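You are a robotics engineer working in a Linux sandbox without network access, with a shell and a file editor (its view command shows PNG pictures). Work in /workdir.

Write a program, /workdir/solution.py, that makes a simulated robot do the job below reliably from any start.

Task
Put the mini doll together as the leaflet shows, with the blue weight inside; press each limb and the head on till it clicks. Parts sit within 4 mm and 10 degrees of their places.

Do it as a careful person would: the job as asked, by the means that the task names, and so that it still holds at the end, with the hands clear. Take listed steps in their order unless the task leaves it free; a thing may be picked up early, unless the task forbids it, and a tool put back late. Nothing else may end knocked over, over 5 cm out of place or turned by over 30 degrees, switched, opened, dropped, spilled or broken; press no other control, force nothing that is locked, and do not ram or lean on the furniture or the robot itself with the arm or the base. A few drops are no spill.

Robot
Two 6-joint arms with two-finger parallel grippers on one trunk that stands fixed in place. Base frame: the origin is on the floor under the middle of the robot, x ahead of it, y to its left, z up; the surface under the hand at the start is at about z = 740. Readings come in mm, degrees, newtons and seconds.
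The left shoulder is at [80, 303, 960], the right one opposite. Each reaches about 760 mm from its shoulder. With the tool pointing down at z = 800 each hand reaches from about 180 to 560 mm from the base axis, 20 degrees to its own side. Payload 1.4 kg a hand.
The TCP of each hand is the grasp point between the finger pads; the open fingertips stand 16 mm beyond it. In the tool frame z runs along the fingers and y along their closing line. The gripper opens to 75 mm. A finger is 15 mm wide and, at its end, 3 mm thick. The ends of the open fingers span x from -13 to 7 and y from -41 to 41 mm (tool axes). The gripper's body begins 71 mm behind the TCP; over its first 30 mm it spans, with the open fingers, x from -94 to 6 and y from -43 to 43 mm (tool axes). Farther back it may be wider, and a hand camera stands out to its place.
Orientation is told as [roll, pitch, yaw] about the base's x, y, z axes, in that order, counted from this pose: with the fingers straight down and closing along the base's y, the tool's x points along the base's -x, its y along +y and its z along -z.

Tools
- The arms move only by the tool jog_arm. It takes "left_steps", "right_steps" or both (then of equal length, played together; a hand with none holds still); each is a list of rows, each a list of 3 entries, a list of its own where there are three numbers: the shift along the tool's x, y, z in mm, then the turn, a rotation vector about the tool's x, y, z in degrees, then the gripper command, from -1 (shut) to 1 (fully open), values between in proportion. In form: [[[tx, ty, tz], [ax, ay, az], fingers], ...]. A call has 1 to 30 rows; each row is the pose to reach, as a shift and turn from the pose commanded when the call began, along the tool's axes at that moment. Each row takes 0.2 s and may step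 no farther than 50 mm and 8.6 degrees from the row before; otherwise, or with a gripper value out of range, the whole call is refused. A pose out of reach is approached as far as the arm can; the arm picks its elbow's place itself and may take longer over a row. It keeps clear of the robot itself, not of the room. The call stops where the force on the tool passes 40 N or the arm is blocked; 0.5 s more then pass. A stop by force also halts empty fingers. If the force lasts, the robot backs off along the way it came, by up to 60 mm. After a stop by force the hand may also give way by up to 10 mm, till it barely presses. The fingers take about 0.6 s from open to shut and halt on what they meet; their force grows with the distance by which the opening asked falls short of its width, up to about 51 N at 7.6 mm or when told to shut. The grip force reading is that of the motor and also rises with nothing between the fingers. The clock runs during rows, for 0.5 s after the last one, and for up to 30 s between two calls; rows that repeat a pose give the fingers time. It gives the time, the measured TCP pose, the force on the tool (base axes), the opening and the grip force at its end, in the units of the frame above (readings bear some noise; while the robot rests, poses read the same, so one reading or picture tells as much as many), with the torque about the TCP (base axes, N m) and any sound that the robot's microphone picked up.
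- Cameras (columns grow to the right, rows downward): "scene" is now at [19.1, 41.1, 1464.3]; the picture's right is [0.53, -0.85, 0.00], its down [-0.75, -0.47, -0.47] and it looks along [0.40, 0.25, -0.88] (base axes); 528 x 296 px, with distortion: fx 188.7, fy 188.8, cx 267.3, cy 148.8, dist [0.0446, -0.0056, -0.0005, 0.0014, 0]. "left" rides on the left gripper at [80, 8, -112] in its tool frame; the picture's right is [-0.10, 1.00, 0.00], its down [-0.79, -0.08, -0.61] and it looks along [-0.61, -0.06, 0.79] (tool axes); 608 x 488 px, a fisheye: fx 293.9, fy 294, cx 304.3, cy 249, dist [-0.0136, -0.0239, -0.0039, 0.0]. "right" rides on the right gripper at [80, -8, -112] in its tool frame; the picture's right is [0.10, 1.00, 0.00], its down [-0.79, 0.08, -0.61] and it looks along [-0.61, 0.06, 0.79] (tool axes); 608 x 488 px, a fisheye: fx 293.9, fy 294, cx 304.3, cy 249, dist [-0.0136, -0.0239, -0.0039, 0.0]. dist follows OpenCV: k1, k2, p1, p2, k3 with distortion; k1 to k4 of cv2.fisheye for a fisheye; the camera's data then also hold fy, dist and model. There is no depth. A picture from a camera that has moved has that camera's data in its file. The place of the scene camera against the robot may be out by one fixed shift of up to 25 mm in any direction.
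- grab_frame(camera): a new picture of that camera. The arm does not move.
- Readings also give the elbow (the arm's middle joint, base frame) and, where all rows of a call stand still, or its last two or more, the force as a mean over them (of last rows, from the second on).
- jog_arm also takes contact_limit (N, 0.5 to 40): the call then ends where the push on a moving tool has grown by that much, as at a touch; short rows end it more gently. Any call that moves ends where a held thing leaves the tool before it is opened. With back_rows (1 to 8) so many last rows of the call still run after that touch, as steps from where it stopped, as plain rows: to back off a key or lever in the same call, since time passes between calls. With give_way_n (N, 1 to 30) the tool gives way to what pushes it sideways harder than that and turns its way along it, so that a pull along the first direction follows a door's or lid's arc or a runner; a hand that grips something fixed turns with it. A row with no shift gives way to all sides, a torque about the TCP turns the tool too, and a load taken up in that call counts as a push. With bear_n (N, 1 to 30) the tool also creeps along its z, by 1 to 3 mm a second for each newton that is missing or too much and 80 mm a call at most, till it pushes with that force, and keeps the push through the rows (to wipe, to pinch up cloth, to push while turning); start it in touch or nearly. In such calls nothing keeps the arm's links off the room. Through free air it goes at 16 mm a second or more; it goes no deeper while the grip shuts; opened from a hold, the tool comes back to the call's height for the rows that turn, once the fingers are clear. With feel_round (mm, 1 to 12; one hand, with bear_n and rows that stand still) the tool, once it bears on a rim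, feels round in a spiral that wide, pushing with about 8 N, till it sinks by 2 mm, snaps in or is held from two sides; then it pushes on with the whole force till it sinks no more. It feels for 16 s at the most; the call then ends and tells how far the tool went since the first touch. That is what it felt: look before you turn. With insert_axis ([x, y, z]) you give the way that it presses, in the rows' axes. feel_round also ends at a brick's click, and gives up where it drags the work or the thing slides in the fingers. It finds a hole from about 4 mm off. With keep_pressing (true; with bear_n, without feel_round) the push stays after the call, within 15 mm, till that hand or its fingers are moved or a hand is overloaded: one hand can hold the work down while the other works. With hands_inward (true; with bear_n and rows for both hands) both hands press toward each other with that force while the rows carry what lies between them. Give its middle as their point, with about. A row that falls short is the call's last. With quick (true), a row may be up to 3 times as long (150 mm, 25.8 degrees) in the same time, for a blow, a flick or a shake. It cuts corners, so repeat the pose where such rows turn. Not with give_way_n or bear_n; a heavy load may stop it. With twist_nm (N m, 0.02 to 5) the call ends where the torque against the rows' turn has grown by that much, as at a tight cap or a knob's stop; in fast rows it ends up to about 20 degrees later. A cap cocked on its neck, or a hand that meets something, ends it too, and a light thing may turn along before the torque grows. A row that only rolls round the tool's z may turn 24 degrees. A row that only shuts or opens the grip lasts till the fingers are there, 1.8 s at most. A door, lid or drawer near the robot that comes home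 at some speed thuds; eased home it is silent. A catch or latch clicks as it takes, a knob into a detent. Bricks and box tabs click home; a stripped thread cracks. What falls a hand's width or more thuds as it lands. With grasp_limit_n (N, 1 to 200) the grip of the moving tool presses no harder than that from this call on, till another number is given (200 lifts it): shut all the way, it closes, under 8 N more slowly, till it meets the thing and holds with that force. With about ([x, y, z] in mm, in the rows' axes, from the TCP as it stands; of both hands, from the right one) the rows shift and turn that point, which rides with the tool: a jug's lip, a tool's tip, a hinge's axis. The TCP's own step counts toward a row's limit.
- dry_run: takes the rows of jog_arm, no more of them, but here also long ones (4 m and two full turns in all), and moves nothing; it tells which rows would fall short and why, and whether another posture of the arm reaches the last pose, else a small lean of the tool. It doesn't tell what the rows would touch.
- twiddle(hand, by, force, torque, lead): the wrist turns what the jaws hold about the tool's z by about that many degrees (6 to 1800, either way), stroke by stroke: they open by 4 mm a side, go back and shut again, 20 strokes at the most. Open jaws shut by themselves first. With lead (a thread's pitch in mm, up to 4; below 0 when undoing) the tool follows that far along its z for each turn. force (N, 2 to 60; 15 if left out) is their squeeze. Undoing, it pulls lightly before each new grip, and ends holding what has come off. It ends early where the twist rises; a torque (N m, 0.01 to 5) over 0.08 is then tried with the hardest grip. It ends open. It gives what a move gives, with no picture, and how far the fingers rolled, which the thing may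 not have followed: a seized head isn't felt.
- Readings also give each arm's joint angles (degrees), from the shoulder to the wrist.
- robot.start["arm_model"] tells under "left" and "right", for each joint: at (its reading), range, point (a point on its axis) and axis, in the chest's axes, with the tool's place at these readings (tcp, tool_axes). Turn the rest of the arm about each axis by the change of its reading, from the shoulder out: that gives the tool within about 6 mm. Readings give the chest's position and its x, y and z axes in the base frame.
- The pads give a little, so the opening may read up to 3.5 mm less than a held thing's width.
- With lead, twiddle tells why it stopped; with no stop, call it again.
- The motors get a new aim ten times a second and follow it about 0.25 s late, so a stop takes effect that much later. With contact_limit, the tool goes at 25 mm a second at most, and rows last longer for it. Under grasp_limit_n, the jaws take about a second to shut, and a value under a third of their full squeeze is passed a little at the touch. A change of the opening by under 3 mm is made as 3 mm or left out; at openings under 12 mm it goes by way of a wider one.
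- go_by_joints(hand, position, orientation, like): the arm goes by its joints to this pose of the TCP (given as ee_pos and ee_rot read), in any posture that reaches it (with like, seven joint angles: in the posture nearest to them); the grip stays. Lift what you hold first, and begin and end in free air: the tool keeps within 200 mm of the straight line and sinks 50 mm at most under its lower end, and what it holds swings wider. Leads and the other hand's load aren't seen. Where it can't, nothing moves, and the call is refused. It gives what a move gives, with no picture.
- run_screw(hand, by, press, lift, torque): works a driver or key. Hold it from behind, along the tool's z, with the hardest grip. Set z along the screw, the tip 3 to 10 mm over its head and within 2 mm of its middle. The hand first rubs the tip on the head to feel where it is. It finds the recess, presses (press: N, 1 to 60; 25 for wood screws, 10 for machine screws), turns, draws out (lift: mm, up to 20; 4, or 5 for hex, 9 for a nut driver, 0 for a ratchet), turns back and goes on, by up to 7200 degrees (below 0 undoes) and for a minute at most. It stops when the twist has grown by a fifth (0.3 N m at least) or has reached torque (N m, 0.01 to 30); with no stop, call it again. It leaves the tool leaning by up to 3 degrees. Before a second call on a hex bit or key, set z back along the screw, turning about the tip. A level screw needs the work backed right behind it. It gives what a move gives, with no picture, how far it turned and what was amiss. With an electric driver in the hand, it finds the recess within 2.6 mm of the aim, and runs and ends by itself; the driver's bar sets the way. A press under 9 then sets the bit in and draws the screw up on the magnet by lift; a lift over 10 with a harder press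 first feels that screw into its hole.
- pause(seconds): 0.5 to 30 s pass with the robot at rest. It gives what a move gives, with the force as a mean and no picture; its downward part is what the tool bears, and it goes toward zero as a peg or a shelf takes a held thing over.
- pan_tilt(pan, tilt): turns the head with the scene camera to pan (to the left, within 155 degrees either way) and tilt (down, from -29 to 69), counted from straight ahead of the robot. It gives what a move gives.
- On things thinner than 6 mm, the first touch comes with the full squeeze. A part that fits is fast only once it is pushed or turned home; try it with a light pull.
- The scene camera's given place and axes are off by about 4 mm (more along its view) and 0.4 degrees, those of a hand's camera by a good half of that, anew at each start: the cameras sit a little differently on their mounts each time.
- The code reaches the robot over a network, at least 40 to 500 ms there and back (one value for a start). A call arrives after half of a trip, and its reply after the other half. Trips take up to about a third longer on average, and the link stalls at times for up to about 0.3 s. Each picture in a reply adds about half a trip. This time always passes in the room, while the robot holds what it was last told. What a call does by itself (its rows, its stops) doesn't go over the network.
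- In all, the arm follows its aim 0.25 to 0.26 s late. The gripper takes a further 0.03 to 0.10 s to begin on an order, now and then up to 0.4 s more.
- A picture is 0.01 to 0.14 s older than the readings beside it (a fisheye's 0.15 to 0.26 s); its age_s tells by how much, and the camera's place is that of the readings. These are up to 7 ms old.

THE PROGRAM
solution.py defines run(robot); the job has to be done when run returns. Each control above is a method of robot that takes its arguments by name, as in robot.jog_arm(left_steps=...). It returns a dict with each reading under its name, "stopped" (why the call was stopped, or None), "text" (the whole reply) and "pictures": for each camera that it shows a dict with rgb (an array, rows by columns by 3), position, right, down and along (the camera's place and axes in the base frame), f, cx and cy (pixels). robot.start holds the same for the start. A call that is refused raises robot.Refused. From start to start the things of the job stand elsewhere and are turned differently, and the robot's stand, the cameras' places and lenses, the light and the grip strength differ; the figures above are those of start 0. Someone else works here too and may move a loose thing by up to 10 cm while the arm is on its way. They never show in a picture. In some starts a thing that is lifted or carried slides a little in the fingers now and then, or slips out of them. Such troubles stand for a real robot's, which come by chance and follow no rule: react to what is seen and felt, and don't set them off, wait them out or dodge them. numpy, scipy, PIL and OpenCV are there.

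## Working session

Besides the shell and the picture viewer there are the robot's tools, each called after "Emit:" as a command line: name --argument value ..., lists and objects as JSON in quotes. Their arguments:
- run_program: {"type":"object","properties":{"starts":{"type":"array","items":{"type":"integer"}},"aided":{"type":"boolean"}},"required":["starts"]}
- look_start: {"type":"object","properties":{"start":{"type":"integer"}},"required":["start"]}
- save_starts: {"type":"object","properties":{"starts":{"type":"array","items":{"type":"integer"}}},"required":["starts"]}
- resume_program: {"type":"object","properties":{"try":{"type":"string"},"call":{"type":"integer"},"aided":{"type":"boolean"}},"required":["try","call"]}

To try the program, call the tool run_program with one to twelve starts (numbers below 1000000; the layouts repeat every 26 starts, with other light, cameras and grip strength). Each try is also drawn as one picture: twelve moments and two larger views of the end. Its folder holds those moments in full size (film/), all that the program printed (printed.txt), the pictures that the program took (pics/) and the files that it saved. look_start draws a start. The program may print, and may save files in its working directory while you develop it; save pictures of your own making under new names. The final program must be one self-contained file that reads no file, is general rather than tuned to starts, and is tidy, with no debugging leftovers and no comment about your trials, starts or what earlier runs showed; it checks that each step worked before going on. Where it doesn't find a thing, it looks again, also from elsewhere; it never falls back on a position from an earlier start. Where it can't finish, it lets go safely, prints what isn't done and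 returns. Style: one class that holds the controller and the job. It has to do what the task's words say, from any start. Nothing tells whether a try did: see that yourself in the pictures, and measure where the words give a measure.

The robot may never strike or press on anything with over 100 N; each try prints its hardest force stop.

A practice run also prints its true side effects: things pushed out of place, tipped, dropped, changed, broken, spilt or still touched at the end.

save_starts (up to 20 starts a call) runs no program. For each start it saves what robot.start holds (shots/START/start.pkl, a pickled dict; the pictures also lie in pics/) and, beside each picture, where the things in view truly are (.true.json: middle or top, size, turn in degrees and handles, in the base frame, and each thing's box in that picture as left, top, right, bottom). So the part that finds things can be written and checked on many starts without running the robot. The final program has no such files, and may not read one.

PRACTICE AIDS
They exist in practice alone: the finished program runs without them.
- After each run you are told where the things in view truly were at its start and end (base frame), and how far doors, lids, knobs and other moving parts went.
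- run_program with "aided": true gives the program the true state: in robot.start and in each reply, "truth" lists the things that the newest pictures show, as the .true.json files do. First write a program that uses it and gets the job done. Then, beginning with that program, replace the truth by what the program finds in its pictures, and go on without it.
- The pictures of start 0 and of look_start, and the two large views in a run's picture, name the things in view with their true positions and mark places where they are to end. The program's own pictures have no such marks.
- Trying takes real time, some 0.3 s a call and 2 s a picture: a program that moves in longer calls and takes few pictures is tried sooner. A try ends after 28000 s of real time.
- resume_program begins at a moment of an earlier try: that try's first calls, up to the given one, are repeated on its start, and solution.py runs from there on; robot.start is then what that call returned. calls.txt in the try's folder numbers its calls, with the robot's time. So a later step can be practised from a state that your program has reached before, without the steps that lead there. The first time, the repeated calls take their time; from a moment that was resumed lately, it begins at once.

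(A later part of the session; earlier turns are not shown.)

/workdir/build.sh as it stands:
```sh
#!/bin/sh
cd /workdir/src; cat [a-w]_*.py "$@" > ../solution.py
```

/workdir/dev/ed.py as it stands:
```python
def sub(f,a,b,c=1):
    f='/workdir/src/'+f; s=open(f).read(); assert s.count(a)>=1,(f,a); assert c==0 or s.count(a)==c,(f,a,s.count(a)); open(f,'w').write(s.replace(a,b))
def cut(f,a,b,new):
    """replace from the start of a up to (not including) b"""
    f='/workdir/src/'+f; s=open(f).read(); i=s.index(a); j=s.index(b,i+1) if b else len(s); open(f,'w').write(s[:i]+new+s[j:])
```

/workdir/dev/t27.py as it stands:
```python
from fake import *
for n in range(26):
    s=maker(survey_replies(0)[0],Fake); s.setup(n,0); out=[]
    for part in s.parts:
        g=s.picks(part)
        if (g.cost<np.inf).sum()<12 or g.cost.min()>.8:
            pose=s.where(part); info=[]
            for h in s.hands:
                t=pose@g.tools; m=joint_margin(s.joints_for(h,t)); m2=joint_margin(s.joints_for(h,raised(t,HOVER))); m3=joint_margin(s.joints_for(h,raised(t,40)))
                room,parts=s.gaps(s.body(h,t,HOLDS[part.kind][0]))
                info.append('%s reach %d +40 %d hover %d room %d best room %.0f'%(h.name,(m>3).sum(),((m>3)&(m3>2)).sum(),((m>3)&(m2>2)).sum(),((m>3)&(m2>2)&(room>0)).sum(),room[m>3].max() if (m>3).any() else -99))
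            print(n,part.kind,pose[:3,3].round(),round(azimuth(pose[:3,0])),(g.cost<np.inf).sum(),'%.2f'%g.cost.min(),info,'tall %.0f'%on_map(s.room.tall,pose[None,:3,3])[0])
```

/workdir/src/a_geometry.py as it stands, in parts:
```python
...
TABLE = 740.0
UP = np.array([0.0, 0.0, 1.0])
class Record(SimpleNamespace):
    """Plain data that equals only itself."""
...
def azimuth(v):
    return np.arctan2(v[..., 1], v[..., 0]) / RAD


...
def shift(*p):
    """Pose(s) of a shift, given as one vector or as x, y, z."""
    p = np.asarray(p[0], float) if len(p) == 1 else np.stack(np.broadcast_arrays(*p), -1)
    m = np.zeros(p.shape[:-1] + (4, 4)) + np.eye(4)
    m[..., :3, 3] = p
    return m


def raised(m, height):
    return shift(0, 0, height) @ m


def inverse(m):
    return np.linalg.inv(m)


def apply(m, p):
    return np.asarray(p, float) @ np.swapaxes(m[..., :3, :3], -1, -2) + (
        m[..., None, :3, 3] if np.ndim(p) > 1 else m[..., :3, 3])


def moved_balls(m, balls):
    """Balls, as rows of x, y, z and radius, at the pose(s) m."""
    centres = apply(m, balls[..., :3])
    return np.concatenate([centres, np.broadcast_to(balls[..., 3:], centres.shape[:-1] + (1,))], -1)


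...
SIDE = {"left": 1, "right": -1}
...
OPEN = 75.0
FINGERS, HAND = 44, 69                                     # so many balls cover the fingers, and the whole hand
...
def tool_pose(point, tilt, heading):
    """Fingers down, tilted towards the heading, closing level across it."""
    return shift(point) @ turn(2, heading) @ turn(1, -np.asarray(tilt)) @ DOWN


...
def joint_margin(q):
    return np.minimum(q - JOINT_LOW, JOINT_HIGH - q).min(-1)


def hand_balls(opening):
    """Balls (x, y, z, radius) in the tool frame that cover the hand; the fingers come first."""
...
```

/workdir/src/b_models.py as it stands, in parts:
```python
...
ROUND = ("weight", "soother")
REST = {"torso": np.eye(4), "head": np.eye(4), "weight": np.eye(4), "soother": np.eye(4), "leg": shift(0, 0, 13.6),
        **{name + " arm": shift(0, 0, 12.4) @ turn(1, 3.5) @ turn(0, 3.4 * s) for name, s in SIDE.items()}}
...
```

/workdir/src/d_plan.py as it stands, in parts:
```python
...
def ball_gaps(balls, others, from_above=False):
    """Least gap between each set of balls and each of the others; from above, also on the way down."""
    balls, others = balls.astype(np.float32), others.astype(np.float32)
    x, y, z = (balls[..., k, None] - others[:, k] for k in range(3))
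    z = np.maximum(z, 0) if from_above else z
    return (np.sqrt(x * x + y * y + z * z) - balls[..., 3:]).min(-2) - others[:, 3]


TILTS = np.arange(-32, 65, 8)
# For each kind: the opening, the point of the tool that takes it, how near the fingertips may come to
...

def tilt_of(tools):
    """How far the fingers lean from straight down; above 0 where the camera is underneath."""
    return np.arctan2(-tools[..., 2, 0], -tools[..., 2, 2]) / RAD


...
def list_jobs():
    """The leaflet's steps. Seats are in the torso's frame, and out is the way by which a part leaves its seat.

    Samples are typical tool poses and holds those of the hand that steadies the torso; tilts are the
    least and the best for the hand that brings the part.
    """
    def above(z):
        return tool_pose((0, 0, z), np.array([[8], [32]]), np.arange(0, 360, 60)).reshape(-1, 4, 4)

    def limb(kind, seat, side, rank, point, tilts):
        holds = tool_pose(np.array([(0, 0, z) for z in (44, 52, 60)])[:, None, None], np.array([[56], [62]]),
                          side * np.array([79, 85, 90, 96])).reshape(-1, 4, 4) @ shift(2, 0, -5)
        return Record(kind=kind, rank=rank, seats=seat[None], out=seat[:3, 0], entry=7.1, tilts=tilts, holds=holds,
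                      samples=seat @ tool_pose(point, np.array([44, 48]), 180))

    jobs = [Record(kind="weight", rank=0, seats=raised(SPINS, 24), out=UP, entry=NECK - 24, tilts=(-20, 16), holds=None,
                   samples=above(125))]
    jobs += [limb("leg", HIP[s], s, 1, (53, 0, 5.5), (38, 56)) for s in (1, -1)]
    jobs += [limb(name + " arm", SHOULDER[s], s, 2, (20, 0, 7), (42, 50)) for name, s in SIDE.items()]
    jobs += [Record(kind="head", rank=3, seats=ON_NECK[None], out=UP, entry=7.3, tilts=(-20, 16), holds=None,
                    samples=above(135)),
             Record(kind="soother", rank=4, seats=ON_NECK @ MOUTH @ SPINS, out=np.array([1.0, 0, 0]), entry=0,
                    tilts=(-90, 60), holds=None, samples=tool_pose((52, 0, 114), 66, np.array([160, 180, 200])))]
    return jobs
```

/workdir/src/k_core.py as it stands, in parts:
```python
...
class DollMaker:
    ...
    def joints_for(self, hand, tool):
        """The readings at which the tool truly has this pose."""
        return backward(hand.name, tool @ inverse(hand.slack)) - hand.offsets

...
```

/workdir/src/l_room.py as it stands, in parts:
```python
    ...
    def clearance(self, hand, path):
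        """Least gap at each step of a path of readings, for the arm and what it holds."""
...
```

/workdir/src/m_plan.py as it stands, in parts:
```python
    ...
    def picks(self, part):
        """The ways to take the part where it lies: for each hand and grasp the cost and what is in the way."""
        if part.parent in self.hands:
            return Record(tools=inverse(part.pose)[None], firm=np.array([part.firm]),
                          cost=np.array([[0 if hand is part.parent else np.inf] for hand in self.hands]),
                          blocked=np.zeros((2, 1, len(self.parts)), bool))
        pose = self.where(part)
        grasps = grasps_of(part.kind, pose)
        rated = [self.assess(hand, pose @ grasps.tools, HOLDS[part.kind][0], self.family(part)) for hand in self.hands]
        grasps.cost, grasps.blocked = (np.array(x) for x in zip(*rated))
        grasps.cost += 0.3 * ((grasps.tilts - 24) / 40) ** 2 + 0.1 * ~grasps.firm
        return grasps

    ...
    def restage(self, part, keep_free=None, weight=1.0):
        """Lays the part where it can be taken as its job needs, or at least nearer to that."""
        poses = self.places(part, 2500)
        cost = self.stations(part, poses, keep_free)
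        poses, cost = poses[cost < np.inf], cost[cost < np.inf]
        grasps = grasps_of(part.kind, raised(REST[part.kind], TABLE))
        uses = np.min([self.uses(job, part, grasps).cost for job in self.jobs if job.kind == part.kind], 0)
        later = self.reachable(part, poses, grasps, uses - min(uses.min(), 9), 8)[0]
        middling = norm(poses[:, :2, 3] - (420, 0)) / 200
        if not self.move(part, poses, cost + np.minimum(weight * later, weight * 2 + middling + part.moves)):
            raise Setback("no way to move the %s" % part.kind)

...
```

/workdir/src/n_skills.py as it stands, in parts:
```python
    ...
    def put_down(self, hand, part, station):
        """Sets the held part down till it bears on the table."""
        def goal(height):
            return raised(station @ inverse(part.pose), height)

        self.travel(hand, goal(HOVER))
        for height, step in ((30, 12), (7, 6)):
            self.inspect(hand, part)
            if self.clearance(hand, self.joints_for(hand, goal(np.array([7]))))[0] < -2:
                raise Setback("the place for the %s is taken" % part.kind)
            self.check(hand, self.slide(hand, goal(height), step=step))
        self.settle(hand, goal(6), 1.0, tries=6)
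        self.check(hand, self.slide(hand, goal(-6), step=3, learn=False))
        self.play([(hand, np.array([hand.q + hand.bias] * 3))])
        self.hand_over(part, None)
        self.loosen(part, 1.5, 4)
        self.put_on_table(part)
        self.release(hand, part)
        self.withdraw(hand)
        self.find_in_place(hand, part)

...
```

```bash
cd /workdir/dev; python3 - <<'EOF'
from ed import *
cut('d_plan.py','TILTS = np.arange','def tilt_of','''TILTS = np.r_[-32:41:8, 44:65:4, 72]
# For each kind: the opening, the point of the tool that takes it, how near the fingertips may come to
# the table, and lines through it that can be pinched (point, direction, whether it can be pressed on so).
HOLDS = {
    "torso": (OPEN, (-2, 0, 0), 3, [((0, 0, z), (0, 0, 1), True) for z in (44, 52, 60)]),
    "head": (OPEN, (0, 0, 6), 3, [((1, 0, 38), (0, 0, 1), True)]),
    "weight": (48, (1, 0, 9), 3, [((0, 0, 73), (0, 0, 1), True), ((0, 0, 42), (0, 0, 1), False)]),
    "soother": (32, (2, 0, 10), 4.5, [((0, 0, 10), (0, 0, 1), True)]),
    "leg": (50, (1, 0, 9), 3, [((44, 0, -2.4), (1, 0, 0), True), ((51, 0, -3.2), (1, 0, 0), True),
                               ((18, 0, 0), (1, 0, 0), False), ((63, 0, -4.5), (1, 0, 0), False)]),
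    **{name + " arm": (42, (1, 0, 9), 3, [((x, 0, 0), (1, 0, 0), True) for x in (12, 15)] + [
        ((x, -y * s, 0.8), (0.2, -0.98 * s, 0), False) for x, y in ((33, 20), (36, 36))]) for name, s in SIDE.items()}}


def grasps_of(kind, model, lying):
    """Tool poses, in its own frame, that take a part which lies so on the table; their costs; which are firm.

    For the sake of reach there are also makeshift grasps, askew or with the very tips.
    """
    opening, pinch, floor, lines = HOLDS[kind]
    tools, cost, firm = [], [], []
    for point, direction, is_firm in lines:
        direction = lying[:3, :3] @ direction
        if abs(direction[2]) < 0.7 and kind != "head":
            headings, skews = azimuth(direction) + np.array([0, 180]), (0, -15, 15)
        elif kind in ROUND + ("head",):
            headings, skews = azimuth(lying[:3, 0]) + np.arange(0, 360, 15), (0,)
        else:
            headings, skews = azimuth(lying[:3, 1 if kind == "torso" else 2]) + np.array([0, 180]), (0, -12, 12, 90)
        for skew in skews:
            for tips in (0, 3.5):
                makeshift = (abs(skew) > 12) + (tips > 0)
                tilts = np.repeat(TILTS[TILTS > (30 if tips else -90)], len(headings))
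                tools.append(tool_pose(apply(lying, point) + 0.5 * tips * UP, tilts, np.resize(headings + skew, len(tilts)))
                             @ shift(-np.array(pinch) - tips * UP))
                cost.append(0.3 * ((tilts - 24) / 40) ** 2 + 0.4 * makeshift + 0.15 * (not is_firm))
                firm.append(np.full(len(tilts), is_firm and not makeshift))
    tools, balls = np.concatenate(tools), hand_balls(opening)
    heights = apply(tools, balls[:, :3])[..., 2] - balls[:, 3] - TABLE
    lift = np.maximum(floor - heights[:, :FINGERS].min(1), 0)
    tools = inverse(lying) @ raised(tools, lift)
    free = (heights[:, FINGERS:].min(1) + lift > 4.5) & (ball_gaps(moved_balls(tools, balls), model.balls).min(1) > 1.5)
    return Record(tools=tools[free], cost=np.concatenate(cost)[free], firm=np.concatenate(firm)[free])


''')
sub('m_plan.py','''        grasps = grasps_of(part.kind, pose)
''','''        grasps = grasps_of(part.kind, part.model, pose)
''')
sub('m_plan.py','''        grasps.cost, grasps.blocked = (np.array(x) for x in zip(*rated))
        grasps.cost += 0.3 * ((grasps.tilts - 24) / 40) ** 2 + 0.1 * ~grasps.firm
''','''        cost, grasps.blocked = (np.array(x) for x in zip(*rated))
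        grasps.cost = cost + grasps.cost
''')
sub('m_plan.py','grasps_of(part.kind, raised(REST[part.kind], TABLE))','grasps_of(part.kind, part.model, raised(REST[part.kind], TABLE))',2)
sub('n_skills.py','''            if self.clearance(hand, self.joints_for(hand, goal(np.array([7]))))[0] < -2:
''','''            q = self.joints_for(hand, goal(np.array([7])))
            if self.clearance(hand, q)[0] < -2 or joint_margin(q)[0] < 0:
''')
sub('n_skills.py','"the place for the %s is taken"','"no room to set the %s down"')
EOF
export OMP_NUM_THREADS=1 OPENBLAS_NUM_THREADS=1; python3 t27.py 2>&1 | cut -c1-260;  time python3 fake.py 2>&1 | sed 's/np.int64//g; s/ LIMIT-[0-9]//; s/ CLOSE[0-3][^]]*]//g' | cut -c1-330
```

```text
7 left arm [706. -36. 752.] -59 6 0.27 ['left reach 0 +40 0 hover 0 room 0 best room -99', 'right reach 8 +40 8 hover 6 room 6 best room 5'] tall 98
17 soother [701.  34. 740.] 0 2 0.55 ['left reach 3 +40 2 hover 2 room 2 best room 2', 'right reach 0 +40 0 hover 0 room 0 best room -99'] tall 115
 1  17s moves 4 left 0 | L:torso(24)>503,118,177 L:weight(16)*16 R:leg(48)*48 R:leg(32)>636,-46,-173 L:leg(48)*47 L:rarm(48)*44 L:larm(16)>454,17,-82 R:larm(48)*44 R:head(40)*40 R:soother(40)>494,-27,50 R:soother(-24)*66
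 0  17s moves 3 left 0 | R:torso(24)>472,-116,-172 L:weight(40)*39 L:leg(48)*48 L:leg(24)>391,238,-141 R:leg(48)*48 L:rarm(48)*44 L:larm(32)>385,104,-117 R:larm(48)*44 L:head(40)*40 L:soother(-24)*65
 2  19s moves 7 left 0 | L:torso(24)>488,197,178 L:weight(40)*40 L:leg(48)*48 L:leg(16)>549,125,-125 R:leg(48)*48 R:larm(24)>637,-114,-109 R:larm(48)*44 L:torso(44)>516,-31,157 R:torso(24)>524,-18,159 R:torso(24)>512,-10,-168 L:rarm(32)>619,126,136 L:rarm(48)*44 R:head(24)*24 L:soother(-24)*66
 3  22s moves 4 left 0 | L:torso(24)>473,173,-179 L:weight(16)*16 R:leg(8)>340,155,-100 R:leg(48)*47 L:leg(16)>275,-132,37 L:leg(44)*44 R:larm(48)*44 L:rarm(16)>403,-21,146 L:rarm(48)*44 R:head(44)*43 R:soother(-24)*65
 4  11s moves 3 left 0 | L:torso(24)>451,187,-164 L:weight(40)*39 R:leg(48)*48 L:leg(44)*43 L:rarm(24)>534,309,-175 L:rarm(48)*44 L:larm(32)>599,-42,-130 R:larm(48)*43 L:head(16)*16 L:soother(-32)*58
 5  10s moves 3 left 0 | L:torso(16)>481,54,168 L:weight(16)*16 R:leg(48)*48 L:leg(48)*47 L:rarm(48)*44 R:larm(44)>609,-16,-102 R:larm(48)*44 R:head(48)>298,118,28 L:head(16)*15 R:soother(-32)*58
 6  14s moves 3 left 0 | R:torso(24)>439,-200,-179 R:weight(40)*40 L:leg(48)*47 R:leg(24)>370,22,-118 R:leg(44)*43 L:rarm(48)*44 R:head(24)>383,-57,130 R:larm(48)*44 R:head(16)*15 L:soother(-24)*65
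 7  14s moves 5 left 0 | L:torso(44)>510,-145,-175 L:weight(60)>484,52,81 R:weight(24)*24 L:leg(48)*47 R:leg(48)*47 R:larm(48)>565,71,-124 R:larm(48)*44 L:rarm(24)>619,207,138 L:rarm(48)*44 R:head(40)*40 R:soother(32)>607,-189,78 R:soother(-24)*66
 8  11s moves 3 left 0 | L:torso(16)>491,172,-175 L:weight(16)*16 R:leg(48)*48 L:leg(48)*48 L:rarm(48)*44 L:larm(40)>614,10,-107 R:larm(48)*44 R:head(32)>469,-31,-96 L:head(16)*16 L:soother(-24)*65
 9  13s moves 4 left 0 | R:torso(24)>518,-161,176 R:weight(16)*15 L:leg(48)*48 R:torso(24)>526,-74,172 R:leg(40)*40 CLOSE-3[l 13/15 room101 weight39 arms7] L:rarm(48)*44 R:larm(40)>544,-171,-125 R:larm(48)*44 R:head(24)*24 LIMIT-1 L:soother(32) LIMIT-1>558,116,83 L:soother(-24)*66
10  10s moves 2 left 0 | R:torso(32)>490,81,170 L:weight(16)*15 L:leg(48)*48 R:leg(48)*47 R:larm(48)*44 L:rarm(32)>652,335,133 L:rarm(48)*44 L:head(52)*52 R:soother(-24)*66
11   9s moves 2 left 0 | L:torso(32)>481,-95,-164 R:weight(24)*24 R:leg(48)*47 L:leg(48)*47 L:rarm(48)*44 L:larm(48)>632,73,-150 R:larm(48)*44 R:head(16)*16 L:soother(-24)*65
12  12s moves 2 left 0 | L:torso(24)>447,114,-163 L:weight(16)*15 R:leg(48)*48 L:leg(40)*39 CLOSE-3[r 10/13 room69 weight39 arms7] L:rarm(48)*44 R:larm(24)>520,-49,-108 R:larm(48)*44 L:head(16)*16 L:soother(-24)*66
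13  13s moves 6 left 0 | L:torso(24)>506,184,179 R:weight(52)*52 R:leg(48)*47 L:torso(40)>562,-42,-173 L:leg(48)*48 R:larm(32)>655,-155,-124 R:larm(48)*44 L:rarm(32)>624,110,115 L:rarm(48)*44 R:head(32)>614,-287,-129 R:head(32)*31 R:soother(44)>553,-172,24 R:soother(-24)*66
14  13s moves 5 left 0 | R:torso(24)>514,-171,-179 L:weight(60)>462,-68,-44 R:weight(16)*15 L:leg(48)*47 R:leg(48)*47 R:larm(44)>648,-62,-110 R:larm(48)*44 L:rarm(32)>636,136,146 L:rarm(48)*44 R:head(52)*52 R:soother(44)>607,-219,78 R:soother(-24)*66
15  14s moves 5 left 0 | L:torso(8)>501,54,-179 L:weight(48)*48 L:leg(48)*47 L:leg(24)>528,-62,177 R:leg(48)*48 L:larm(48)>673,-18,-174 R:larm(48)*43*44 L:rarm(16)>514,254,88 L:rarm(48)*44 R:head(32)*31 R:soother(40)>589,-191,55 R:soother(-24)*66
16  11s moves 2 left 0 | L:torso(24)>459,106,-162 L:weight(16)*15 L:leg(48)*48 R:leg(48)*47 L:rarm(48)*44 R:larm(24)>519,-5,-74 R:larm(48)*44 L:head(40)*39 R:soother(-24)*65
17   7s moves 3 left 0 | L:torso(16)>469,9,158 L:weight(52)*51 R:leg(48)*48 L:leg(48)*47 L:rarm(48)*44 R:larm(40)>575,-304,-131 R:larm(48)*44 R:head(24)*23 L:soother(52)>598,183,-37 L:soother(-24)*66
19   8s moves 2 left 0 | L:torso(24)>488,137,178 L:weight(16)*15 R:leg(48)*48 L:leg(48)*47 L:rarm(48)*44 R:larm(32)>577,19,-126 R:larm(48)*44 R:head(40)*39 L:soother(-24)*66
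18  14s moves 5 left 0 | R:torso(40)>470,106,-165 L:weight(24)*24 L:leg(48)*47 R:leg(48)*48 L:larm(40)>484,-62,-106 R:larm(48)*44 L:rarm(24)>575,277,143 L:rarm(48)*44 R:head(24)>446,-66,176 L:head(16)*15 L:soother(16)>454,-35,-16 R:soother(-24)*66
21   9s moves 3 left 0 | L:weight(16)*15 L:leg(48)*48 R:leg(48)*47 R:larm(40)>629,-27,-110 R:larm(48)*44 L:rarm(40)>635,201,126 L:rarm(48)*44 R:head(40)*39 R:soother(48)>537,-57,-48 R:soother(-24)*65
20  13s moves 2 left 0 | L:torso(24)>431,54,-179 L:weight(16)*16 R:leg(48)*47 L:leg(40)*40 CLOSE-1[r 9/11 room93 weight34 arms9] R:larm(48)*44 L:rarm(48)*44 L:head(32)>552,94,-82 L:head(16)*16 R:soother(-24)*65
22  15s moves 5 left 0 | R:torso(24)>506,-183,179 L:weight(48)*47 R:leg(48)*48 L:leg(48)*48 L:rarm(48)*44 R:torso(44)>509,159,173 R:larm(32)>612,-43,-112 R:larm(48)*44 L:head(24)>472,13,74 L:head(16)*16 L:soother(40)>549,36,-2 L:soother(-24)*66
23  16s moves 3 left 0 | L:torso(24)>468,11,178 L:weight(-8)*-7 R:leg(48)*47 L:leg(48)*47 L:larm(40)>307,261,-82 R:larm(48)*44 L:rarm(8)>287,457,140 L:rarm(48)*44 L:head(16)*16 L:soother(-24)*66
24  11s moves 1 left 0 | L:torso(24)>461,142,171 L:weight(16)*16 R:leg(48)*48 L:leg(48)*47 R:larm(48)*44 L:rarm(48)*44 L:head(16)*15 L:soother(-24)*65
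25  10s moves 2 left 0 | R:torso(24)>472,-171,-175 L:weight(44)*43 L:leg(48)*47 R:leg(48)*47 L:rarm(48)*44 R:larm(24)>614,-39,-107 R:larm(48)*44 R:head(40)*39 L:soother(-24)*66
real	2m48.873s
user	5m9.714s
sys	0m1.205s
```

```bash
cd /workdir; python3 - <<'EOF'
import sys; sys.path.insert(0,'dev')
from ed import *
sub('d_plan.py','(53, 0, 5.5), (38, 56))','(53, 0, 5.5), (42, 56))')
EOF
./build.sh x_dev.py && python3 -c "import ast;ast.parse(open('solution.py').read())"; wc -l solution.py; df -h /workdir | tail -1; du -sh runs
```

```text
2148 solution.py
/dev/vda        252G  3.1G   79G   4% /
1.5G	runs
```

Emit:
run_program --starts '[0,1,4,8,16,24]' --aided true

```text
start 0: the program ran to its end; ended at 1280 s after 692 calls; force stops 0; side effects: none; picture: runs/036_start0/film.png
truly, at the start (base frame, mm): mini doll torso middle [356.0, 137.0, 788.0], turned 31.0 degrees; body weight middle [318.0, 423.0, 781.0], turned 127.0 degrees; mini doll leg middle [373.0, 279.0, 758.0], turned -21.0 degrees; mini doll leg middle [387.0, -19.0, 758.0], turned 19.0 degrees; mini doll arm middle [528.0, 319.0, 750.0], turned -172.0 degrees; mini doll arm middle [573.0, 56.0, 750.0], turned -159.0 degrees; mini doll head middle [477.0, 162.0, 774.0], turned -143.0 degrees; magnetic soother middle [275.0, 152.0, 748.0], turned -89.0 degrees
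truly, at the end (base frame, mm): mini doll torso middle [497.0, -103.0, 788.0], turned -96.0 degrees; mini doll leg middle [431.0, -127.0, 760.0], turned -80.0 degrees; mini doll leg middle [438.0, -64.0, 760.0], turned 97.0 degrees; mini doll arm middle [474.0, -54.0, 809.0], turned -173.0 degrees; mini doll arm middle [464.0, -145.0, 809.0], turned 160.0 degrees; mini doll head middle [494.0, -102.0, 862.0], turned -97.0 degrees; magnetic soother middle [454.0, -98.0, 846.0], turned 83.0 degrees; pink baby t-shirt middle [484.0, -450.0, 742.0], its own corners (two of the hem, then the upper outer ends) [[317.0, -603.0, 742.0], [288.0, -335.0, 745.0], [549.0, -232.0, 743.0], [593.0, -648.0, 743.0]], the middle of its top edge [643.0, -433.0, 742.0], 100% lying open
0.99/42/0
#644 look left True leg:0.88/326/8 leg:0.98/289/0 lefta:0.78/164/0 sooth:0.99/42/0
#650 look left True leg:0.97/338/0 leg:0.97/305/0 sooth:0.86/119/2
#652 look left True torso:0.84/187/1 leg:0.98/228/0 leg:0.99/224/0 lefta:0.90/232/0 right:0.87/171/0 sooth:0.90/77/0
#652 put [ 4.9   2.26  0.73 -0.14  0.56  7.  ]
#652 JOB soother
#652 PICK right soother at [339.91 -99.98 740.73   0.16   0.58 -51.33] tilt -16
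#656 look right True torso:0.85/182/1 head:0.98/91/1 leg:1.03/193/1 leg:1.13/180/0 lefta:0.88/239/0 right:0.90/220/0 sooth:0.92/79/0
#658 look right True torso:0.85/226/0 leg:1.05/250/0 leg:1.12/234/0 lefta:0.77/159/0 right:0.88/267/0 sooth:0.90/98/0
#660 look right True torso:0.82/236/0 leg:1.01/297/0 leg:1.09/272/1 right:0.84/237/0 sooth:0.88/112/0
#662 look right True leg:0.95/356/1 leg:1.06/314/0 sooth:0.87/120/0
#668 look right True leg:0.90/368/14 leg:1.05/313/2 right:0.81/202/0 sooth:0.91/61/0
#669 picked 10.9 [ 2.13 -0.64  0.47 -0.16 -0.84 -0.57]
#672 look right True torso:0.90/214/1 head:0.96/228/1 lefta:0.89/183/0 right:0.92/177/0 sooth:0.80/60/0
#673 look right True torso:0.94/212/0 head:0.96/232/0 lefta:0.90/184/0 right:0.92/177/0 sooth:0.81/61/0
#676 look left True torso:0.87/158/0 head:0.95/258/0 leg:0.94/202/0 lefta:0.86/89/0 sooth:0.61/51/0
#677 look right True torso:0.87/227/0 head:0.95/179/0 leg:0.85/199/0 leg:0.89/279/0 lefta:0.87/185/0 right:0.75/166/0 sooth:0.88/61/0
#677 read [-9.1   4.35 25.16] seen [-9.21  4.34 25.61  1.03 -4.83  0.43] F [-0.1  0.5  1.3]
#680 look left False torso:0.89/166/0 head:0.95/264/0 leg:0.94/203/1 !sooth:0.48/49/0
#681 look right True torso:0.80/225/0 head:0.96/165/0 leg:0.84/242/0 leg:0.85/415/0 lefta:0.90/198/0 right:0.89/210/0 sooth:0.77/59/0
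#682 look left True torso:0.90/169/0 head:0.94/265/0 leg:0.94/203/0 sooth:0.78/48/1
#683 look right True torso:0.78/234/0 head:0.94/167/0 leg:0.85/245/0 leg:0.85/416/0 lefta:0.90/198/0 right:0.90/204/0 sooth:0.66/58/0
#683 read [ 1.56 -1.54  4.21] seen [ 0.95 -0.46  2.98 -2.57 -2.77 -1.11] F [-1.3 -0.1  0.7]
#684 jog_arm ['heard: snap']
#686 look right True torso:0.80/246/4 head:0.89/183/0 leg:0.80/244/0 leg:0.79/421/2 lefta:0.87/199/0 right:0.83/211/0 sooth:0.60/104/0
#688 look right True torso:0.94/86/0 head:0.97/257/0 lefta:0.94/171/0 right:0.89/192/0 sooth:0.83/111/0
#688 done soother [ 0.78 -0.36  0.58 -0.38 -0.06  0.01]
#691 look left True torso:0.94/198/3 head:0.98/257/0 lefta:0.92/216/0 right:0.95/176/0 sooth:0.84/103/0
The doll is put together.

start 1: the program ran to its end; ended at 1104 s after 604 calls; force stops 0; side effects: none; picture: runs/036_start1/film.png
truly, at the start (base frame, mm): mini doll torso middle [461.0, 117.0, 788.0], turned 145.0 degrees; body weight middle [426.0, 59.0, 781.0], turned 68.0 degrees; mini doll leg middle [330.0, 115.0, 758.0], turned 80.0 degrees; mini doll leg middle [597.0, -57.0, 758.0], turned 70.0 degrees; mini doll arm middle [459.0, 245.0, 750.0], turned -102.0 degrees; mini doll arm middle [511.0, 25.0, 750.0], turned -137.0 degrees; mini doll head middle [654.0, -128.0, 774.0], turned -146.0 degrees; magnetic soother middle [606.0, 50.0, 748.0], turned 26.0 degrees
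truly, at the end (base frame, mm): mini doll torso middle [505.0, 135.0, 788.0], turned -89.0 degrees; mini doll leg middle [443.0, 102.0, 760.0], turned -72.0 degrees; mini doll leg middle [441.0, 165.0, 760.0], turned 114.0 degrees; mini doll arm middle [475.0, 180.0, 810.0], turned -165.0 degrees; mini doll arm middle [478.0, 88.0, 810.0], turned 168.0 degrees; mini doll head middle [502.0, 135.0, 862.0], turned -89.0 degrees; magnetic soother middle [462.0, 134.0, 846.0], turned 91.0 degrees
look left True torso:0.79/196/0 leg:0.96/218/0 leg:1.01/203/0 lefta:0.93/216/0 right:0.92/137/0 sooth:0.99/38/0
#564 look left True torso:0.86/209/0 leg:0.94/270/0 leg:0.94/262/0 lefta:0.90/200/0 sooth:0.99/38/0
#570 look left True leg:0.93/270/12 leg:0.93/329/1 sooth:0.87/118/2
#572 look left True torso:0.73/207/0 leg:0.97/217/0 leg:0.99/199/1 lefta:0.92/218/0 right:0.90/137/0 sooth:0.86/78/1
#572 put [ 0.15 -2.22  0.74 -0.37  0.41 -4.06]
#572 JOB soother
#572 PICK left soother at [337.07  98.59 740.74  -0.42   0.35  12.23] tilt -24
#574 look left True torso:0.80/178/2 head:0.97/146/0 leg:0.98/191/0 leg:1.10/161/0 lefta:0.94/202/0 right:0.93/203/0 sooth:0.81/78/0
#576 look left True torso:0.84/230/1 leg:0.99/239/0 leg:1.07/183/0 lefta:0.94/224/0 right:0.91/189/0 sooth:0.83/96/0
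#578 look left True torso:0.84/200/7 leg:0.98/269/0 leg:1.00/213/1 lefta:0.93/225/0 sooth:0.75/111/0
#580 look left True torso:0.85/200/0 leg:0.97/290/0 leg:0.93/226/0 lefta:0.92/183/0 sooth:0.91/121/0
#583 look left True torso:0.84/197/1 leg:0.96/291/0 leg:0.99/227/0 lefta:0.91/187/0 sooth:0.94/37/0
#584 picked 10.4 [-0.3  -0.48  0.17 -1.61 -0.16 -0.85]
#586 look left True torso:0.85/218/4 head:0.97/208/0 lefta:0.79/173/0 right:0.89/173/0 sooth:0.74/37/0
#587 look left True torso:0.86/218/0 head:0.96/212/0 lefta:0.81/173/0 right:0.89/172/0 sooth:0.91/36/0
#590 look right True torso:0.91/164/0 head:0.96/199/0 leg:0.93/172/0 lefta:0.84/64/0 right:0.91/79/0 sooth:0.87/45/1
#591 look left False torso:0.78/226/0 head:0.90/140/0 leg:0.89/220/0 leg:0.83/286/0 lefta:0.93/177/0 right:0.82/180/0 !sooth:0.63/34/0
#591 read [ -0.44 -13.18  24.16] seen [ -0.17 -13.32  22.15   5.4   -0.31   0.58] F [-0.9 -0.2  0.8]
#594 look right True torso:0.87/161/0 head:0.94/200/0 leg:0.90/174/1 lefta:0.80/58/0 !right:0.60/21/0 sooth:0.98/39/0
#595 look left False torso:0.86/229/0 head:0.88/150/0 leg:0.85/249/1 leg:0.73/377/0 lefta:0.90/199/0 right:0.79/199/0 !sooth:0.53/30/0
#595 read [0.04 0.26 2.66] seen [ 0.1   0.4   2.53  0.71  1.8  -3.02] F [-1.6  0.8 -0.2]
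#596 jog_arm ['heard: snap']
#598 look left True torso:0.80/238/0 head:0.72/108/0 leg:0.87/245/0 leg:0.74/343/1 lefta:0.88/202/0 right:0.77/198/0 sooth:0.62/102/0
#600 look left True torso:0.94/205/3 head:0.91/253/0 lefta:0.91/181/0 right:0.90/176/0 sooth:0.78/102/0
#600 done soother [ 0.03  0.66  0.44  0.98  0.2  -0.  ]
#603 look right True torso:0.91/107/2 head:0.84/230/0 leg:0.96/153/0 right:0.90/143/0 sooth:0.81/102/0
The doll is put together.

start 4: the program ran to its end; ended at 1196 s after 709 calls; force stops 1, the hardest at 40 N; side effects: none; picture: runs/036_start4/film.png
truly, at the start (base frame, mm): mini doll torso middle [396.0, 417.0, 788.0], turned 50.0 degrees; body weight middle [649.0, 274.0, 781.0], turned 123.0 degrees; mini doll leg middle [377.0, 256.0, 758.0], turned 36.0 degrees; mini doll leg middle [425.0, -18.0, 758.0], turned 35.0 degrees; mini doll arm middle [516.0, 342.0, 750.0], turned -176.0 degrees; mini doll arm middle [632.0, 107.0, 750.0], turned 159.0 degrees; mini doll head middle [517.0, 125.0, 774.0], turned 57.0 degrees; magnetic soother middle [583.0, 32.0, 748.0], turned 74.0 degrees; pink baby t-shirt middle [534.0, -450.0, 742.0], its own corners (two of the hem, then the upper outer ends) [[367.0, -603.0, 742.0], [338.0, -335.0, 745.0], [599.0, -232.0, 743.0], [643.0, -648.0, 743.0]], the middle of its top edge [693.0, -433.0, 742.0], 100% lying open
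truly, at the end (base frame, mm): mini doll torso middle [462.0, -116.0, 788.0], turned -88.0 degrees; mini doll leg middle [400.0, -150.0, 760.0], turned -70.0 degrees; mini doll leg middle [398.0, -87.0, 760.0], turned 76.0 degrees; mini doll arm middle [432.0, -72.0, 810.0], turned -164.0 degrees; mini doll arm middle [435.0, -163.0, 810.0], turned 168.0 degrees; mini doll head middle [459.0, -116.0, 862.0], turned -88.0 degrees; magnetic soother middle [419.0, -118.0, 846.0], turned -88.0 degrees; pink baby t-shirt middle [534.0, -450.0, 742.0], its own corners (two of the hem, then the upper outer ends) [[367.0, -603.0, 742.0], [338.0, -335.0, 745.0], [599.0, -232.0, 743.0], [643.0, -648.0, 743.0]], the middle of its top edge [693.0, -433.0, 742.0], 100% lying open
th:0.76/41/0
#677 look left True torso:0.97/209/0 head:0.97/262/0 lefta:0.88/187/0 right:0.89/185/0 sooth:0.76/41/0
#680 look right True torso:0.92/150/0 head:0.96/253/1 leg:0.98/195/0 right:0.89/95/0 sooth:0.68/59/0
#681 look left True torso:0.86/216/0 head:0.95/181/0 leg:0.88/261/0 leg:0.93/213/0 lefta:0.93/175/0 right:0.79/174/0 sooth:0.88/35/0
#681 read [-11.26   6.33  23.33] seen [-13.2    5.1   20.08  -1.18  -1.82  -0.07] F [0.1 0.4 0.8]
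#684 look right True torso:0.92/154/0 head:0.97/253/0 leg:0.98/192/0 right:0.81/31/0 sooth:0.84/52/3
#685 look left True torso:0.82/231/3 head:0.95/157/1 leg:0.79/355/1 leg:0.92/295/1 lefta:0.92/188/0 right:0.85/186/0 sooth:0.75/37/0
#685 read [0.8  1.69 3.56] seen [1.23 2.38 6.28 1.65 0.65 2.6 ] F [-3.3  2.2  1.1]
#688 look right True torso:0.91/154/0 head:0.97/253/0 leg:0.98/192/0 !right:0.71/29/0 sooth:0.92/51/0
#689 look left False torso:0.83/225/0 head:0.95/155/0 leg:0.80/382/0 leg:0.90/286/0 lefta:0.90/200/0 right:0.87/185/0 !sooth:0.65/36/0
#689 read [ 0.6  -0.4   3.33] seen [ 0.49 -0.64  3.6  -0.36  0.63  0.47] F [-1.8  2.6  0.9]
#691 look right True torso:0.92/159/0 head:0.97/253/0 leg:0.97/197/0 sooth:0.95/50/0
#692 look left False torso:0.84/226/0 head:0.93/158/0 leg:0.80/392/0 leg:0.92/264/0 lefta:0.90/197/0 right:0.86/201/0 !sooth:0.69/35/0
#692 read [-0.56  0.99 -0.74] seen [ 0.74 -0.1   2.31  1.53  0.69  0.46] F [-0.1 -2.9 -1.4]
#695 look right True torso:0.93/158/2 head:0.96/250/3 leg:0.86/200/16 sooth:0.84/57/3
#696 look left False torso:0.86/230/1 head:0.94/154/1 leg:0.83/336/4 leg:0.84/246/5 lefta:0.91/202/0 right:0.81/193/0 !sooth:0.61/34/0
#696 read [-1.38 -0.38  3.3 ] seen [-1.7   2.07  1.13 -2.07  0.38  0.54] F [-2.3  2.6  2. ]
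#699 look right True torso:0.93/157/0 head:0.97/258/0 leg:0.97/197/1 !right:0.66/30/0 sooth:0.94/51/0
#700 look left False torso:0.84/219/0 head:0.95/153/0 leg:0.79/369/0 leg:0.90/273/0 lefta:0.91/195/0 right:0.91/192/0 !sooth:0.59/33/0
#700 read [ 0.59 -0.44  3.17] seen [ 0.21 -0.37  2.82 -0.42  0.48  0.28] F [-1.4  2.9  0.7]
#701 jog_arm ['heard: snap']
#703 look left False torso:0.81/231/0 head:0.94/131/0 leg:0.77/392/1 leg:0.90/262/0 lefta:0.91/198/0 right:0.92/198/0 !sooth:0.33/114/0
#705 look left True torso:0.94/180/2 head:0.97/260/1 lefta:0.93/186/1 right:0.90/184/1 sooth:0.73/107/0
#705 done soother [ 0.66  0.08  0.4   0.28 -0.97 -0.  ]
#708 look left True torso:0.92/104/4 head:0.96/228/0 leg:0.98/168/0 lefta:0.73/132/0 sooth:0.77/98/0
The doll is put together.

start 8: the program ran to its end; ended at 916 s after 549 calls; force stops 0; side effects: md soother is still touched; picture: runs/036_start8/film.png
truly, at the start (base frame, mm): mini doll torso middle [381.0, 165.0, 788.0], turned 102.0 degrees; body weight middle [510.0, 328.0, 781.0], turned 147.0 degrees; mini doll leg middle [485.0, 267.0, 758.0], turned 17.0 degrees; mini doll leg middle [504.0, 48.0, 758.0], turned -4.0 degrees; mini doll arm middle [603.0, 143.0, 750.0], turned -167.0 degrees; mini doll arm middle [632.0, 32.0, 750.0], turned 161.0 degrees; mini doll head middle [645.0, -178.0, 774.0], turned -25.0 degrees; magnetic soother middle [421.0, 62.0, 748.0], turned -82.0 degrees
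truly, at the end (base frame, mm): mini doll torso middle [497.0, 167.0, 788.0], turned -91.0 degrees; mini doll leg middle [434.0, 199.0, 760.0], turned -113.0 degrees; mini doll leg middle [434.0, 137.0, 760.0], turned 112.0 degrees; mini doll arm middle [469.0, 214.0, 809.0], turned -167.0 degrees; mini doll arm middle [468.0, 122.0, 809.0], turned 165.0 degrees; mini doll head middle [494.0, 167.0, 862.0], turned -91.0 degrees; magnetic soother middle [432.0, 170.0, 940.0], turned -77.0 degrees; leaflet middle [820.0, 139.0, 873.0], turned -88.0 degrees
ight soother at [438.28 165.98 933.7  -52.45 -83.86  48.26] tilt 69
#520 picked 10.5 [-0.  0.  0.  0.  0.  0.]
#522 look right True torso:0.94/209/0 head:0.92/236/1 lefta:0.92/184/0 right:0.93/188/0 sooth:0.79/52/0
#523 look right True torso:0.94/220/0 head:0.92/233/0 lefta:0.92/184/0 right:0.93/187/0 sooth:0.86/51/0
#526 look left True torso:0.86/158/0 head:0.97/200/0 leg:0.94/178/0 lefta:0.86/91/0 right:0.81/58/0 sooth:0.59/48/1
#527 look right True torso:0.89/231/0 head:0.94/146/0 leg:0.86/298/0 leg:0.89/233/0 lefta:0.84/189/0 right:0.88/184/0 sooth:0.74/51/0
#527 read [ 2.47 -5.99 26.82] seen [ 1.93 -7.47 21.3   0.1  -5.14  6.77] F [-1.2 -4.4  0.4]
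#530 look left False torso:0.87/167/0 head:0.98/197/0 leg:0.92/177/0 !lefta:0.88/23/0 right:0.81/55/0 !sooth:0.50/36/0
#531 look right True torso:0.88/237/2 head:0.88/145/0 leg:0.87/245/0 leg:0.92/308/0 lefta:0.88/208/0 right:0.86/200/0 sooth:0.82/54/0
#532 look left False torso:0.86/165/0 head:0.98/198/0 leg:0.94/177/0 !lefta:0.76/27/0 right:0.81/58/0 !sooth:0.45/41/0
#533 look right True torso:0.89/236/0 head:0.88/145/0 leg:0.87/246/0 leg:0.91/304/0 lefta:0.88/212/0 right:0.85/200/0 sooth:0.83/54/0
#534 look left False torso:0.88/161/0 head:0.98/198/0 leg:0.93/177/0 !lefta:0.76/27/0 right:0.79/58/0 !sooth:0.60/38/0
#535 look right True torso:0.89/239/0 head:0.88/145/0 leg:0.88/240/0 leg:0.91/304/0 lefta:0.88/208/0 right:0.86/200/0 sooth:0.92/56/0
Setback: lost sight of the soother or of the doll
#535 RECOVER [('assemble', 2137), ('assemble', 1939), ('engage', 1871), ('watch', 2126), ('watch', 1837)]
Setback: no way to move the soother
#538 RECOVER [('prepare', 2129), ('prepare', 1714), ('restage', 1649)]
Setback: no way to move the soother
#539 RECOVER [('prepare', 2129), ('prepare', 1714), ('restage', 1649)]
Setback: no way to move the soother
#540 RECOVER [('prepare', 2129), ('prepare', 1714), ('restage', 1649)]
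Setback: no way to move the soother
#541 RECOVER [('prepare', 2129), ('prepare', 1714), ('restage', 1649)]
Setback: no way to move the soother
#542 RECOVER [('prepare', 2129), ('prepare', 1714), ('restage', 1649)]
Setback: no way to move the soother
#543 RECOVER [('prepare', 2129), ('prepare', 1714), ('restage', 1649)]
Setback: no way to move the soother
#544 RECOVER [('prepare', 2129), ('prepare', 1714), ('restage', 1649)]
Setback: no way to move the soother
#545 RECOVER [('prepare', 2129), ('prepare', 1714), ('restage', 1649)]
#546 RECOVER []
#547 RECOVER []
#548 RECOVER []
Not fitted: soother

start 16: the program ran to its end; ended at 408 s after 168 calls; force stops 0; side effects: none; picture: runs/036_start16/film.png
truly, at the start (base frame, mm): mini doll torso middle [431.0, 127.0, 788.0], turned 46.0 degrees; body weight middle [495.0, 359.0, 781.0], turned -167.0 degrees; mini doll leg middle [435.0, 286.0, 758.0], turned 0.0 degrees; mini doll leg middle [457.0, -35.0, 758.0], turned 2.0 degrees; mini doll arm middle [601.0, 157.0, 750.0], turned -161.0 degrees; mini doll arm middle [581.0, -22.0, 750.0], turned -166.0 degrees; mini doll head middle [480.0, -130.0, 774.0], turned 32.0 degrees; magnetic soother middle [539.0, -234.0, 748.0], turned 139.0 degrees; pink baby t-shirt middle [533.0, -500.0, 742.0], its own corners (two of the hem, then the upper outer ends) [[366.0, -653.0, 742.0], [338.0, -385.0, 745.0], [599.0, -283.0, 743.0], [643.0, -699.0, 743.0]], the middle of its top edge [693.0, -483.0, 742.0], 100% lying open
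truly, at the end (base frame, mm): mini doll torso middle [483.0, 83.0, 788.0], turned -70.0 degrees; body weight middle [498.0, 175.0, 781.0], turned -105.0 degrees; mini doll leg middle [435.0, 286.0, 758.0], turned 0.0 degrees; mini doll leg middle [457.0, -35.0, 758.0], turned 2.0 degrees; mini doll arm middle [601.0, 157.0, 750.0], turned -161.0 degrees; mini doll arm middle [581.0, -22.0, 750.0], turned -166.0 degrees; mini doll head middle [480.0, -130.0, 774.0], turned 32.0 degrees; magnetic soother middle [539.0, -234.0, 748.0], turned 139.0 degrees; pink baby t-shirt middle [533.0, -500.0, 742.0], its own corners (two of the hem, then the upper outer ends) [[366.0, -653.0, 742.0], [338.0, -385.0, 745.0], [599.0, -283.0, 743.0], [643.0, -699.0, 743.0]], the middle of its top edge [693.0, -483.0, 742.0], 100% lying open
   49.7 ]
#125 look left True torso:0.91/491/0 weigh:0.94/189/0 leg:0.96/215/0 lefta:0.89/163/1 right:0.93/173/0
#127 look left True torso:0.92/696/1 weigh:0.98/193/0 leg:0.95/253/0 right:0.92/191/1
#134 settle left False 6 [ 1.41  0.85  1.84 -0.66 -1.99  0.28] bias [-0.05 -0.58 -0.1   0.01  0.14  0.19] band [0.3  0.55 0.57 0.43 0.46 0.45]
#138 look left True torso:0.91/836/0 weigh:0.92/253/0 leg:0.94/272/0 right:0.93/199/0
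#140 look left True torso:0.94/395/0 weigh:0.92/163/0 leg:0.96/213/0 lefta:0.87/151/0 right:0.90/172/0
#140 put [ 0.12 -1.18  0.74  0.04 -0.4   1.3 ]
#140 JOB weight
#140 PICK left weight at [487.56 167.81 740.74   0.21  -0.36  51.  ] tilt 24
#142 look left True torso:0.81/546/1 head:0.97/159/0 weigh:0.87/183/1 leg:0.93/181/0 lefta:0.84/160/0 right:0.96/161/0
#144 look left True torso:0.82/590/2 head:0.88/165/0 weigh:0.88/230/0 leg:0.93/202/0 lefta:0.87/104/0 right:0.91/151/0
#146 look left True torso:0.81/622/1 head:0.91/166/0 weigh:0.89/249/0 leg:0.91/210/0 lefta:0.87/43/0 right:0.95/123/0 !sooth:0.32/18/0
#148 look left True torso:0.82/659/1 head:0.92/166/0 weigh:0.86/256/0 leg:0.87/217/0 !lefta:0.88/20/0 right:0.89/96/0 !sooth:0.24/19/0
#151 look left True torso:0.81/634/1 head:0.92/166/0 weigh:0.82/196/0 leg:0.85/217/0 lefta:0.85/79/0 right:0.88/76/0 !sooth:0.35/18/0
#152 STOPPED stopped in row 6 (left hand): the held thing left the tool; the commanded pose is now the measured one
#152 FORGET weight
Setback: the weight slipped out
#152 RECOVER [('assemble', 2137), ('assemble', 1931), ('pick', 2121), ('pick', 1776), ('check', 1399)]
#158 FOUND weight [ 487.  167.  821. -155.  -91.   -0.] merit 0.89
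#158 look left True torso:0.84/473/0 head:0.97/171/0 weigh:0.93/124/0 leg:0.97/203/0 leg:0.95/185/0 lefta:0.86/183/0 right:0.89/94/0 sooth:0.93/39/0
Setback: no way to move the weight
#158 RECOVER [('prepare', 2129), ('prepare', 1724), ('restage', 1649)]
Setback: no way to move the weight
#160 RECOVER [('prepare', 2129), ('prepare', 1724), ('restage', 1649)]
Setback: no way to move the weight
#161 RECOVER [('prepare', 2129), ('prepare', 1724), ('restage', 1649)]
Setback: no way to move the weight
#162 RECOVER [('prepare', 2129), ('prepare', 1724), ('restage', 1649)]
Setback: no way to move the weight
#163 RECOVER [('prepare', 2129), ('prepare', 1724), ('restage', 1649)]
Setback: no way to move the weight
#164 RECOVER [('prepare', 2129), ('prepare', 1724), ('restage', 1649)]
Not fitted: weight, leg, leg, left arm, right arm, head, soother

start 24: the program ran to its end; ended at 1348 s after 776 calls; force stops 1, the hardest at 40 N; side effects: none; picture: runs/036_start24/film.png
truly, at the start (base frame, mm): mini doll torso middle [467.0, 152.0, 788.0], turned 142.0 degrees; body weight middle [395.0, 305.0, 781.0], turned 37.0 degrees; mini doll leg middle [470.0, 241.0, 758.0], turned 7.0 degrees; mini doll leg middle [507.0, -59.0, 758.0], turned 11.0 degrees; mini doll arm middle [583.0, 308.0, 750.0], turned -146.0 degrees; mini doll arm middle [487.0, 19.0, 750.0], turned 169.0 degrees; mini doll head middle [594.0, 211.0, 774.0], turned -48.0 degrees; magnetic soother middle [621.0, 91.0, 748.0], turned -9.0 degrees; pink baby t-shirt middle [583.0, -450.0, 742.0], its own corners (two of the hem, then the upper outer ends) [[416.0, -603.0, 742.0], [388.0, -335.0, 745.0], [649.0, -233.0, 743.0], [693.0, -649.0, 743.0]], the middle of its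 top edge [743.0, -433.0, 742.0], 100% lying open
truly, at the end (base frame, mm): mini doll torso middle [498.0, 122.0, 788.0], turned -115.0 degrees; mini doll leg middle [454.0, 177.0, 760.0], turned 73.0 degrees; mini doll leg middle [428.0, 120.0, 760.0], turned -96.0 degrees; mini doll arm middle [492.0, 176.0, 809.0], turned 169.0 degrees; mini doll arm middle [453.0, 93.0, 810.0], turned 141.0 degrees; mini doll head middle [495.0, 123.0, 862.0], turned -115.0 degrees; magnetic soother middle [459.0, 140.0, 846.0], turned 65.0 degrees; pink baby t-shirt middle [583.0, -450.0, 742.0], its own corners (two of the hem, then the upper outer ends) [[416.0, -603.0, 742.0], [388.0, -335.0, 745.0], [649.0, -233.0, 743.0], [693.0, -649.0, 743.0]], the middle of its top edge [743.0, -433.0, 742.0], 100% lying open
.98/200/0 leg:0.95/181/0 !right:0.63/36/0 sooth:0.76/55/0
#748 look left True torso:0.88/214/1 head:0.95/169/0 leg:0.94/222/0 leg:0.92/325/0 lefta:0.91/183/0 right:0.83/191/0 sooth:0.57/46/0
#748 read [-0.74 -4.24  6.67] seen [-2.01 -3.87  6.51  1.22 -1.61 -0.13] F [-2.6  0.8  0.8]
#751 look right True torso:0.96/145/0 head:0.98/200/0 leg:0.95/181/0 !right:0.59/39/0 sooth:0.70/52/0
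#752 look left False torso:0.85/243/1 head:0.93/157/0 leg:0.92/252/0 leg:0.90/343/0 lefta:0.93/193/0 right:0.75/189/0 !sooth:0.58/39/0
#752 read [-0.17 -0.95  6.83] seen [-0.9  -0.75  6.79  0.45  0.79 -0.78] F [-2.2  0.3  1.2]
#754 look right True torso:0.93/146/0 head:0.97/199/1 leg:0.96/174/0 lefta:0.80/55/0 sooth:0.64/54/0
#755 look left False torso:0.85/225/0 head:0.91/164/0 leg:0.89/248/0 leg:0.89/358/0 lefta:0.90/196/0 right:0.77/192/0 !sooth:0.54/40/0
#755 read [ 0.97 -1.3   1.14] seen [-1.36 -1.42  0.25  0.33 -0.35 -1.27] F [-2.5  1.1  0.8]
#758 look right True torso:0.94/148/1 head:0.97/199/4 leg:0.96/176/1 right:0.90/40/0 sooth:0.59/54/0
#759 look left False torso:0.88/243/0 head:0.96/186/0 leg:0.91/194/1 leg:0.87/281/2 lefta:0.87/196/0 right:0.85/206/0 !sooth:0.51/41/0
#759 read [ -2.23 -12.2    1.12] seen [ -1.52 -13.55   0.05  -1.17  -0.2    1.34] F [-2.6  0.9  1.7]
#761 jog_arm ['heard: snap']
#762 look right False !torso:0.52/142/1 !head:0.06/201/0 leg:0.85/167/8 !right:0.15/39/0 !sooth:0.14/54/0
#763 look left False torso:0.66/227/1 head:0.71/151/0 leg:0.63/265/6 !leg:0.10/366/0 lefta:0.58/194/2 right:0.58/192/0 !sooth:0.59/39/0
#764 look right False torso:0.94/144/3 head:0.98/200/0 leg:0.94/165/0 !sooth:0.56/42/1
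#765 look left True torso:0.84/238/1 head:0.93/156/0 leg:0.89/256/0 leg:0.82/357/0 lefta:0.93/187/0 right:0.79/200/0 sooth:0.63/43/0
#766 look right True torso:0.93/145/0 head:0.97/202/0 leg:0.94/164/0 !right:0.27/21/0 sooth:0.64/51/0
#767 look left False torso:0.84/235/0 head:0.94/156/0 leg:0.90/253/0 leg:0.83/364/0 lefta:0.92/187/0 right:0.77/199/0 !sooth:0.43/42/0
#767 read [0.91 4.22 5.74] seen [-0.27  0.28  0.55  4.62 -1.22  0.19] F [-1.7  0.8  1.8]
#769 look left True torso:0.83/244/0 head:0.97/117/0 leg:0.89/223/0 leg:0.81/344/0 lefta:0.93/196/0 right:0.82/199/0 sooth:0.59/115/0
#771 look left True torso:0.96/197/4 head:0.97/234/0 lefta:0.94/177/0 right:0.94/170/0 sooth:0.86/96/0
#771 done soother [-0.31  0.64  0.3   1.31  0.48 -0.  ]
#775 look right True torso:0.95/87/0 head:0.89/240/0 right:0.92/194/0 sooth:0.80/107/0
The doll is put together.
```

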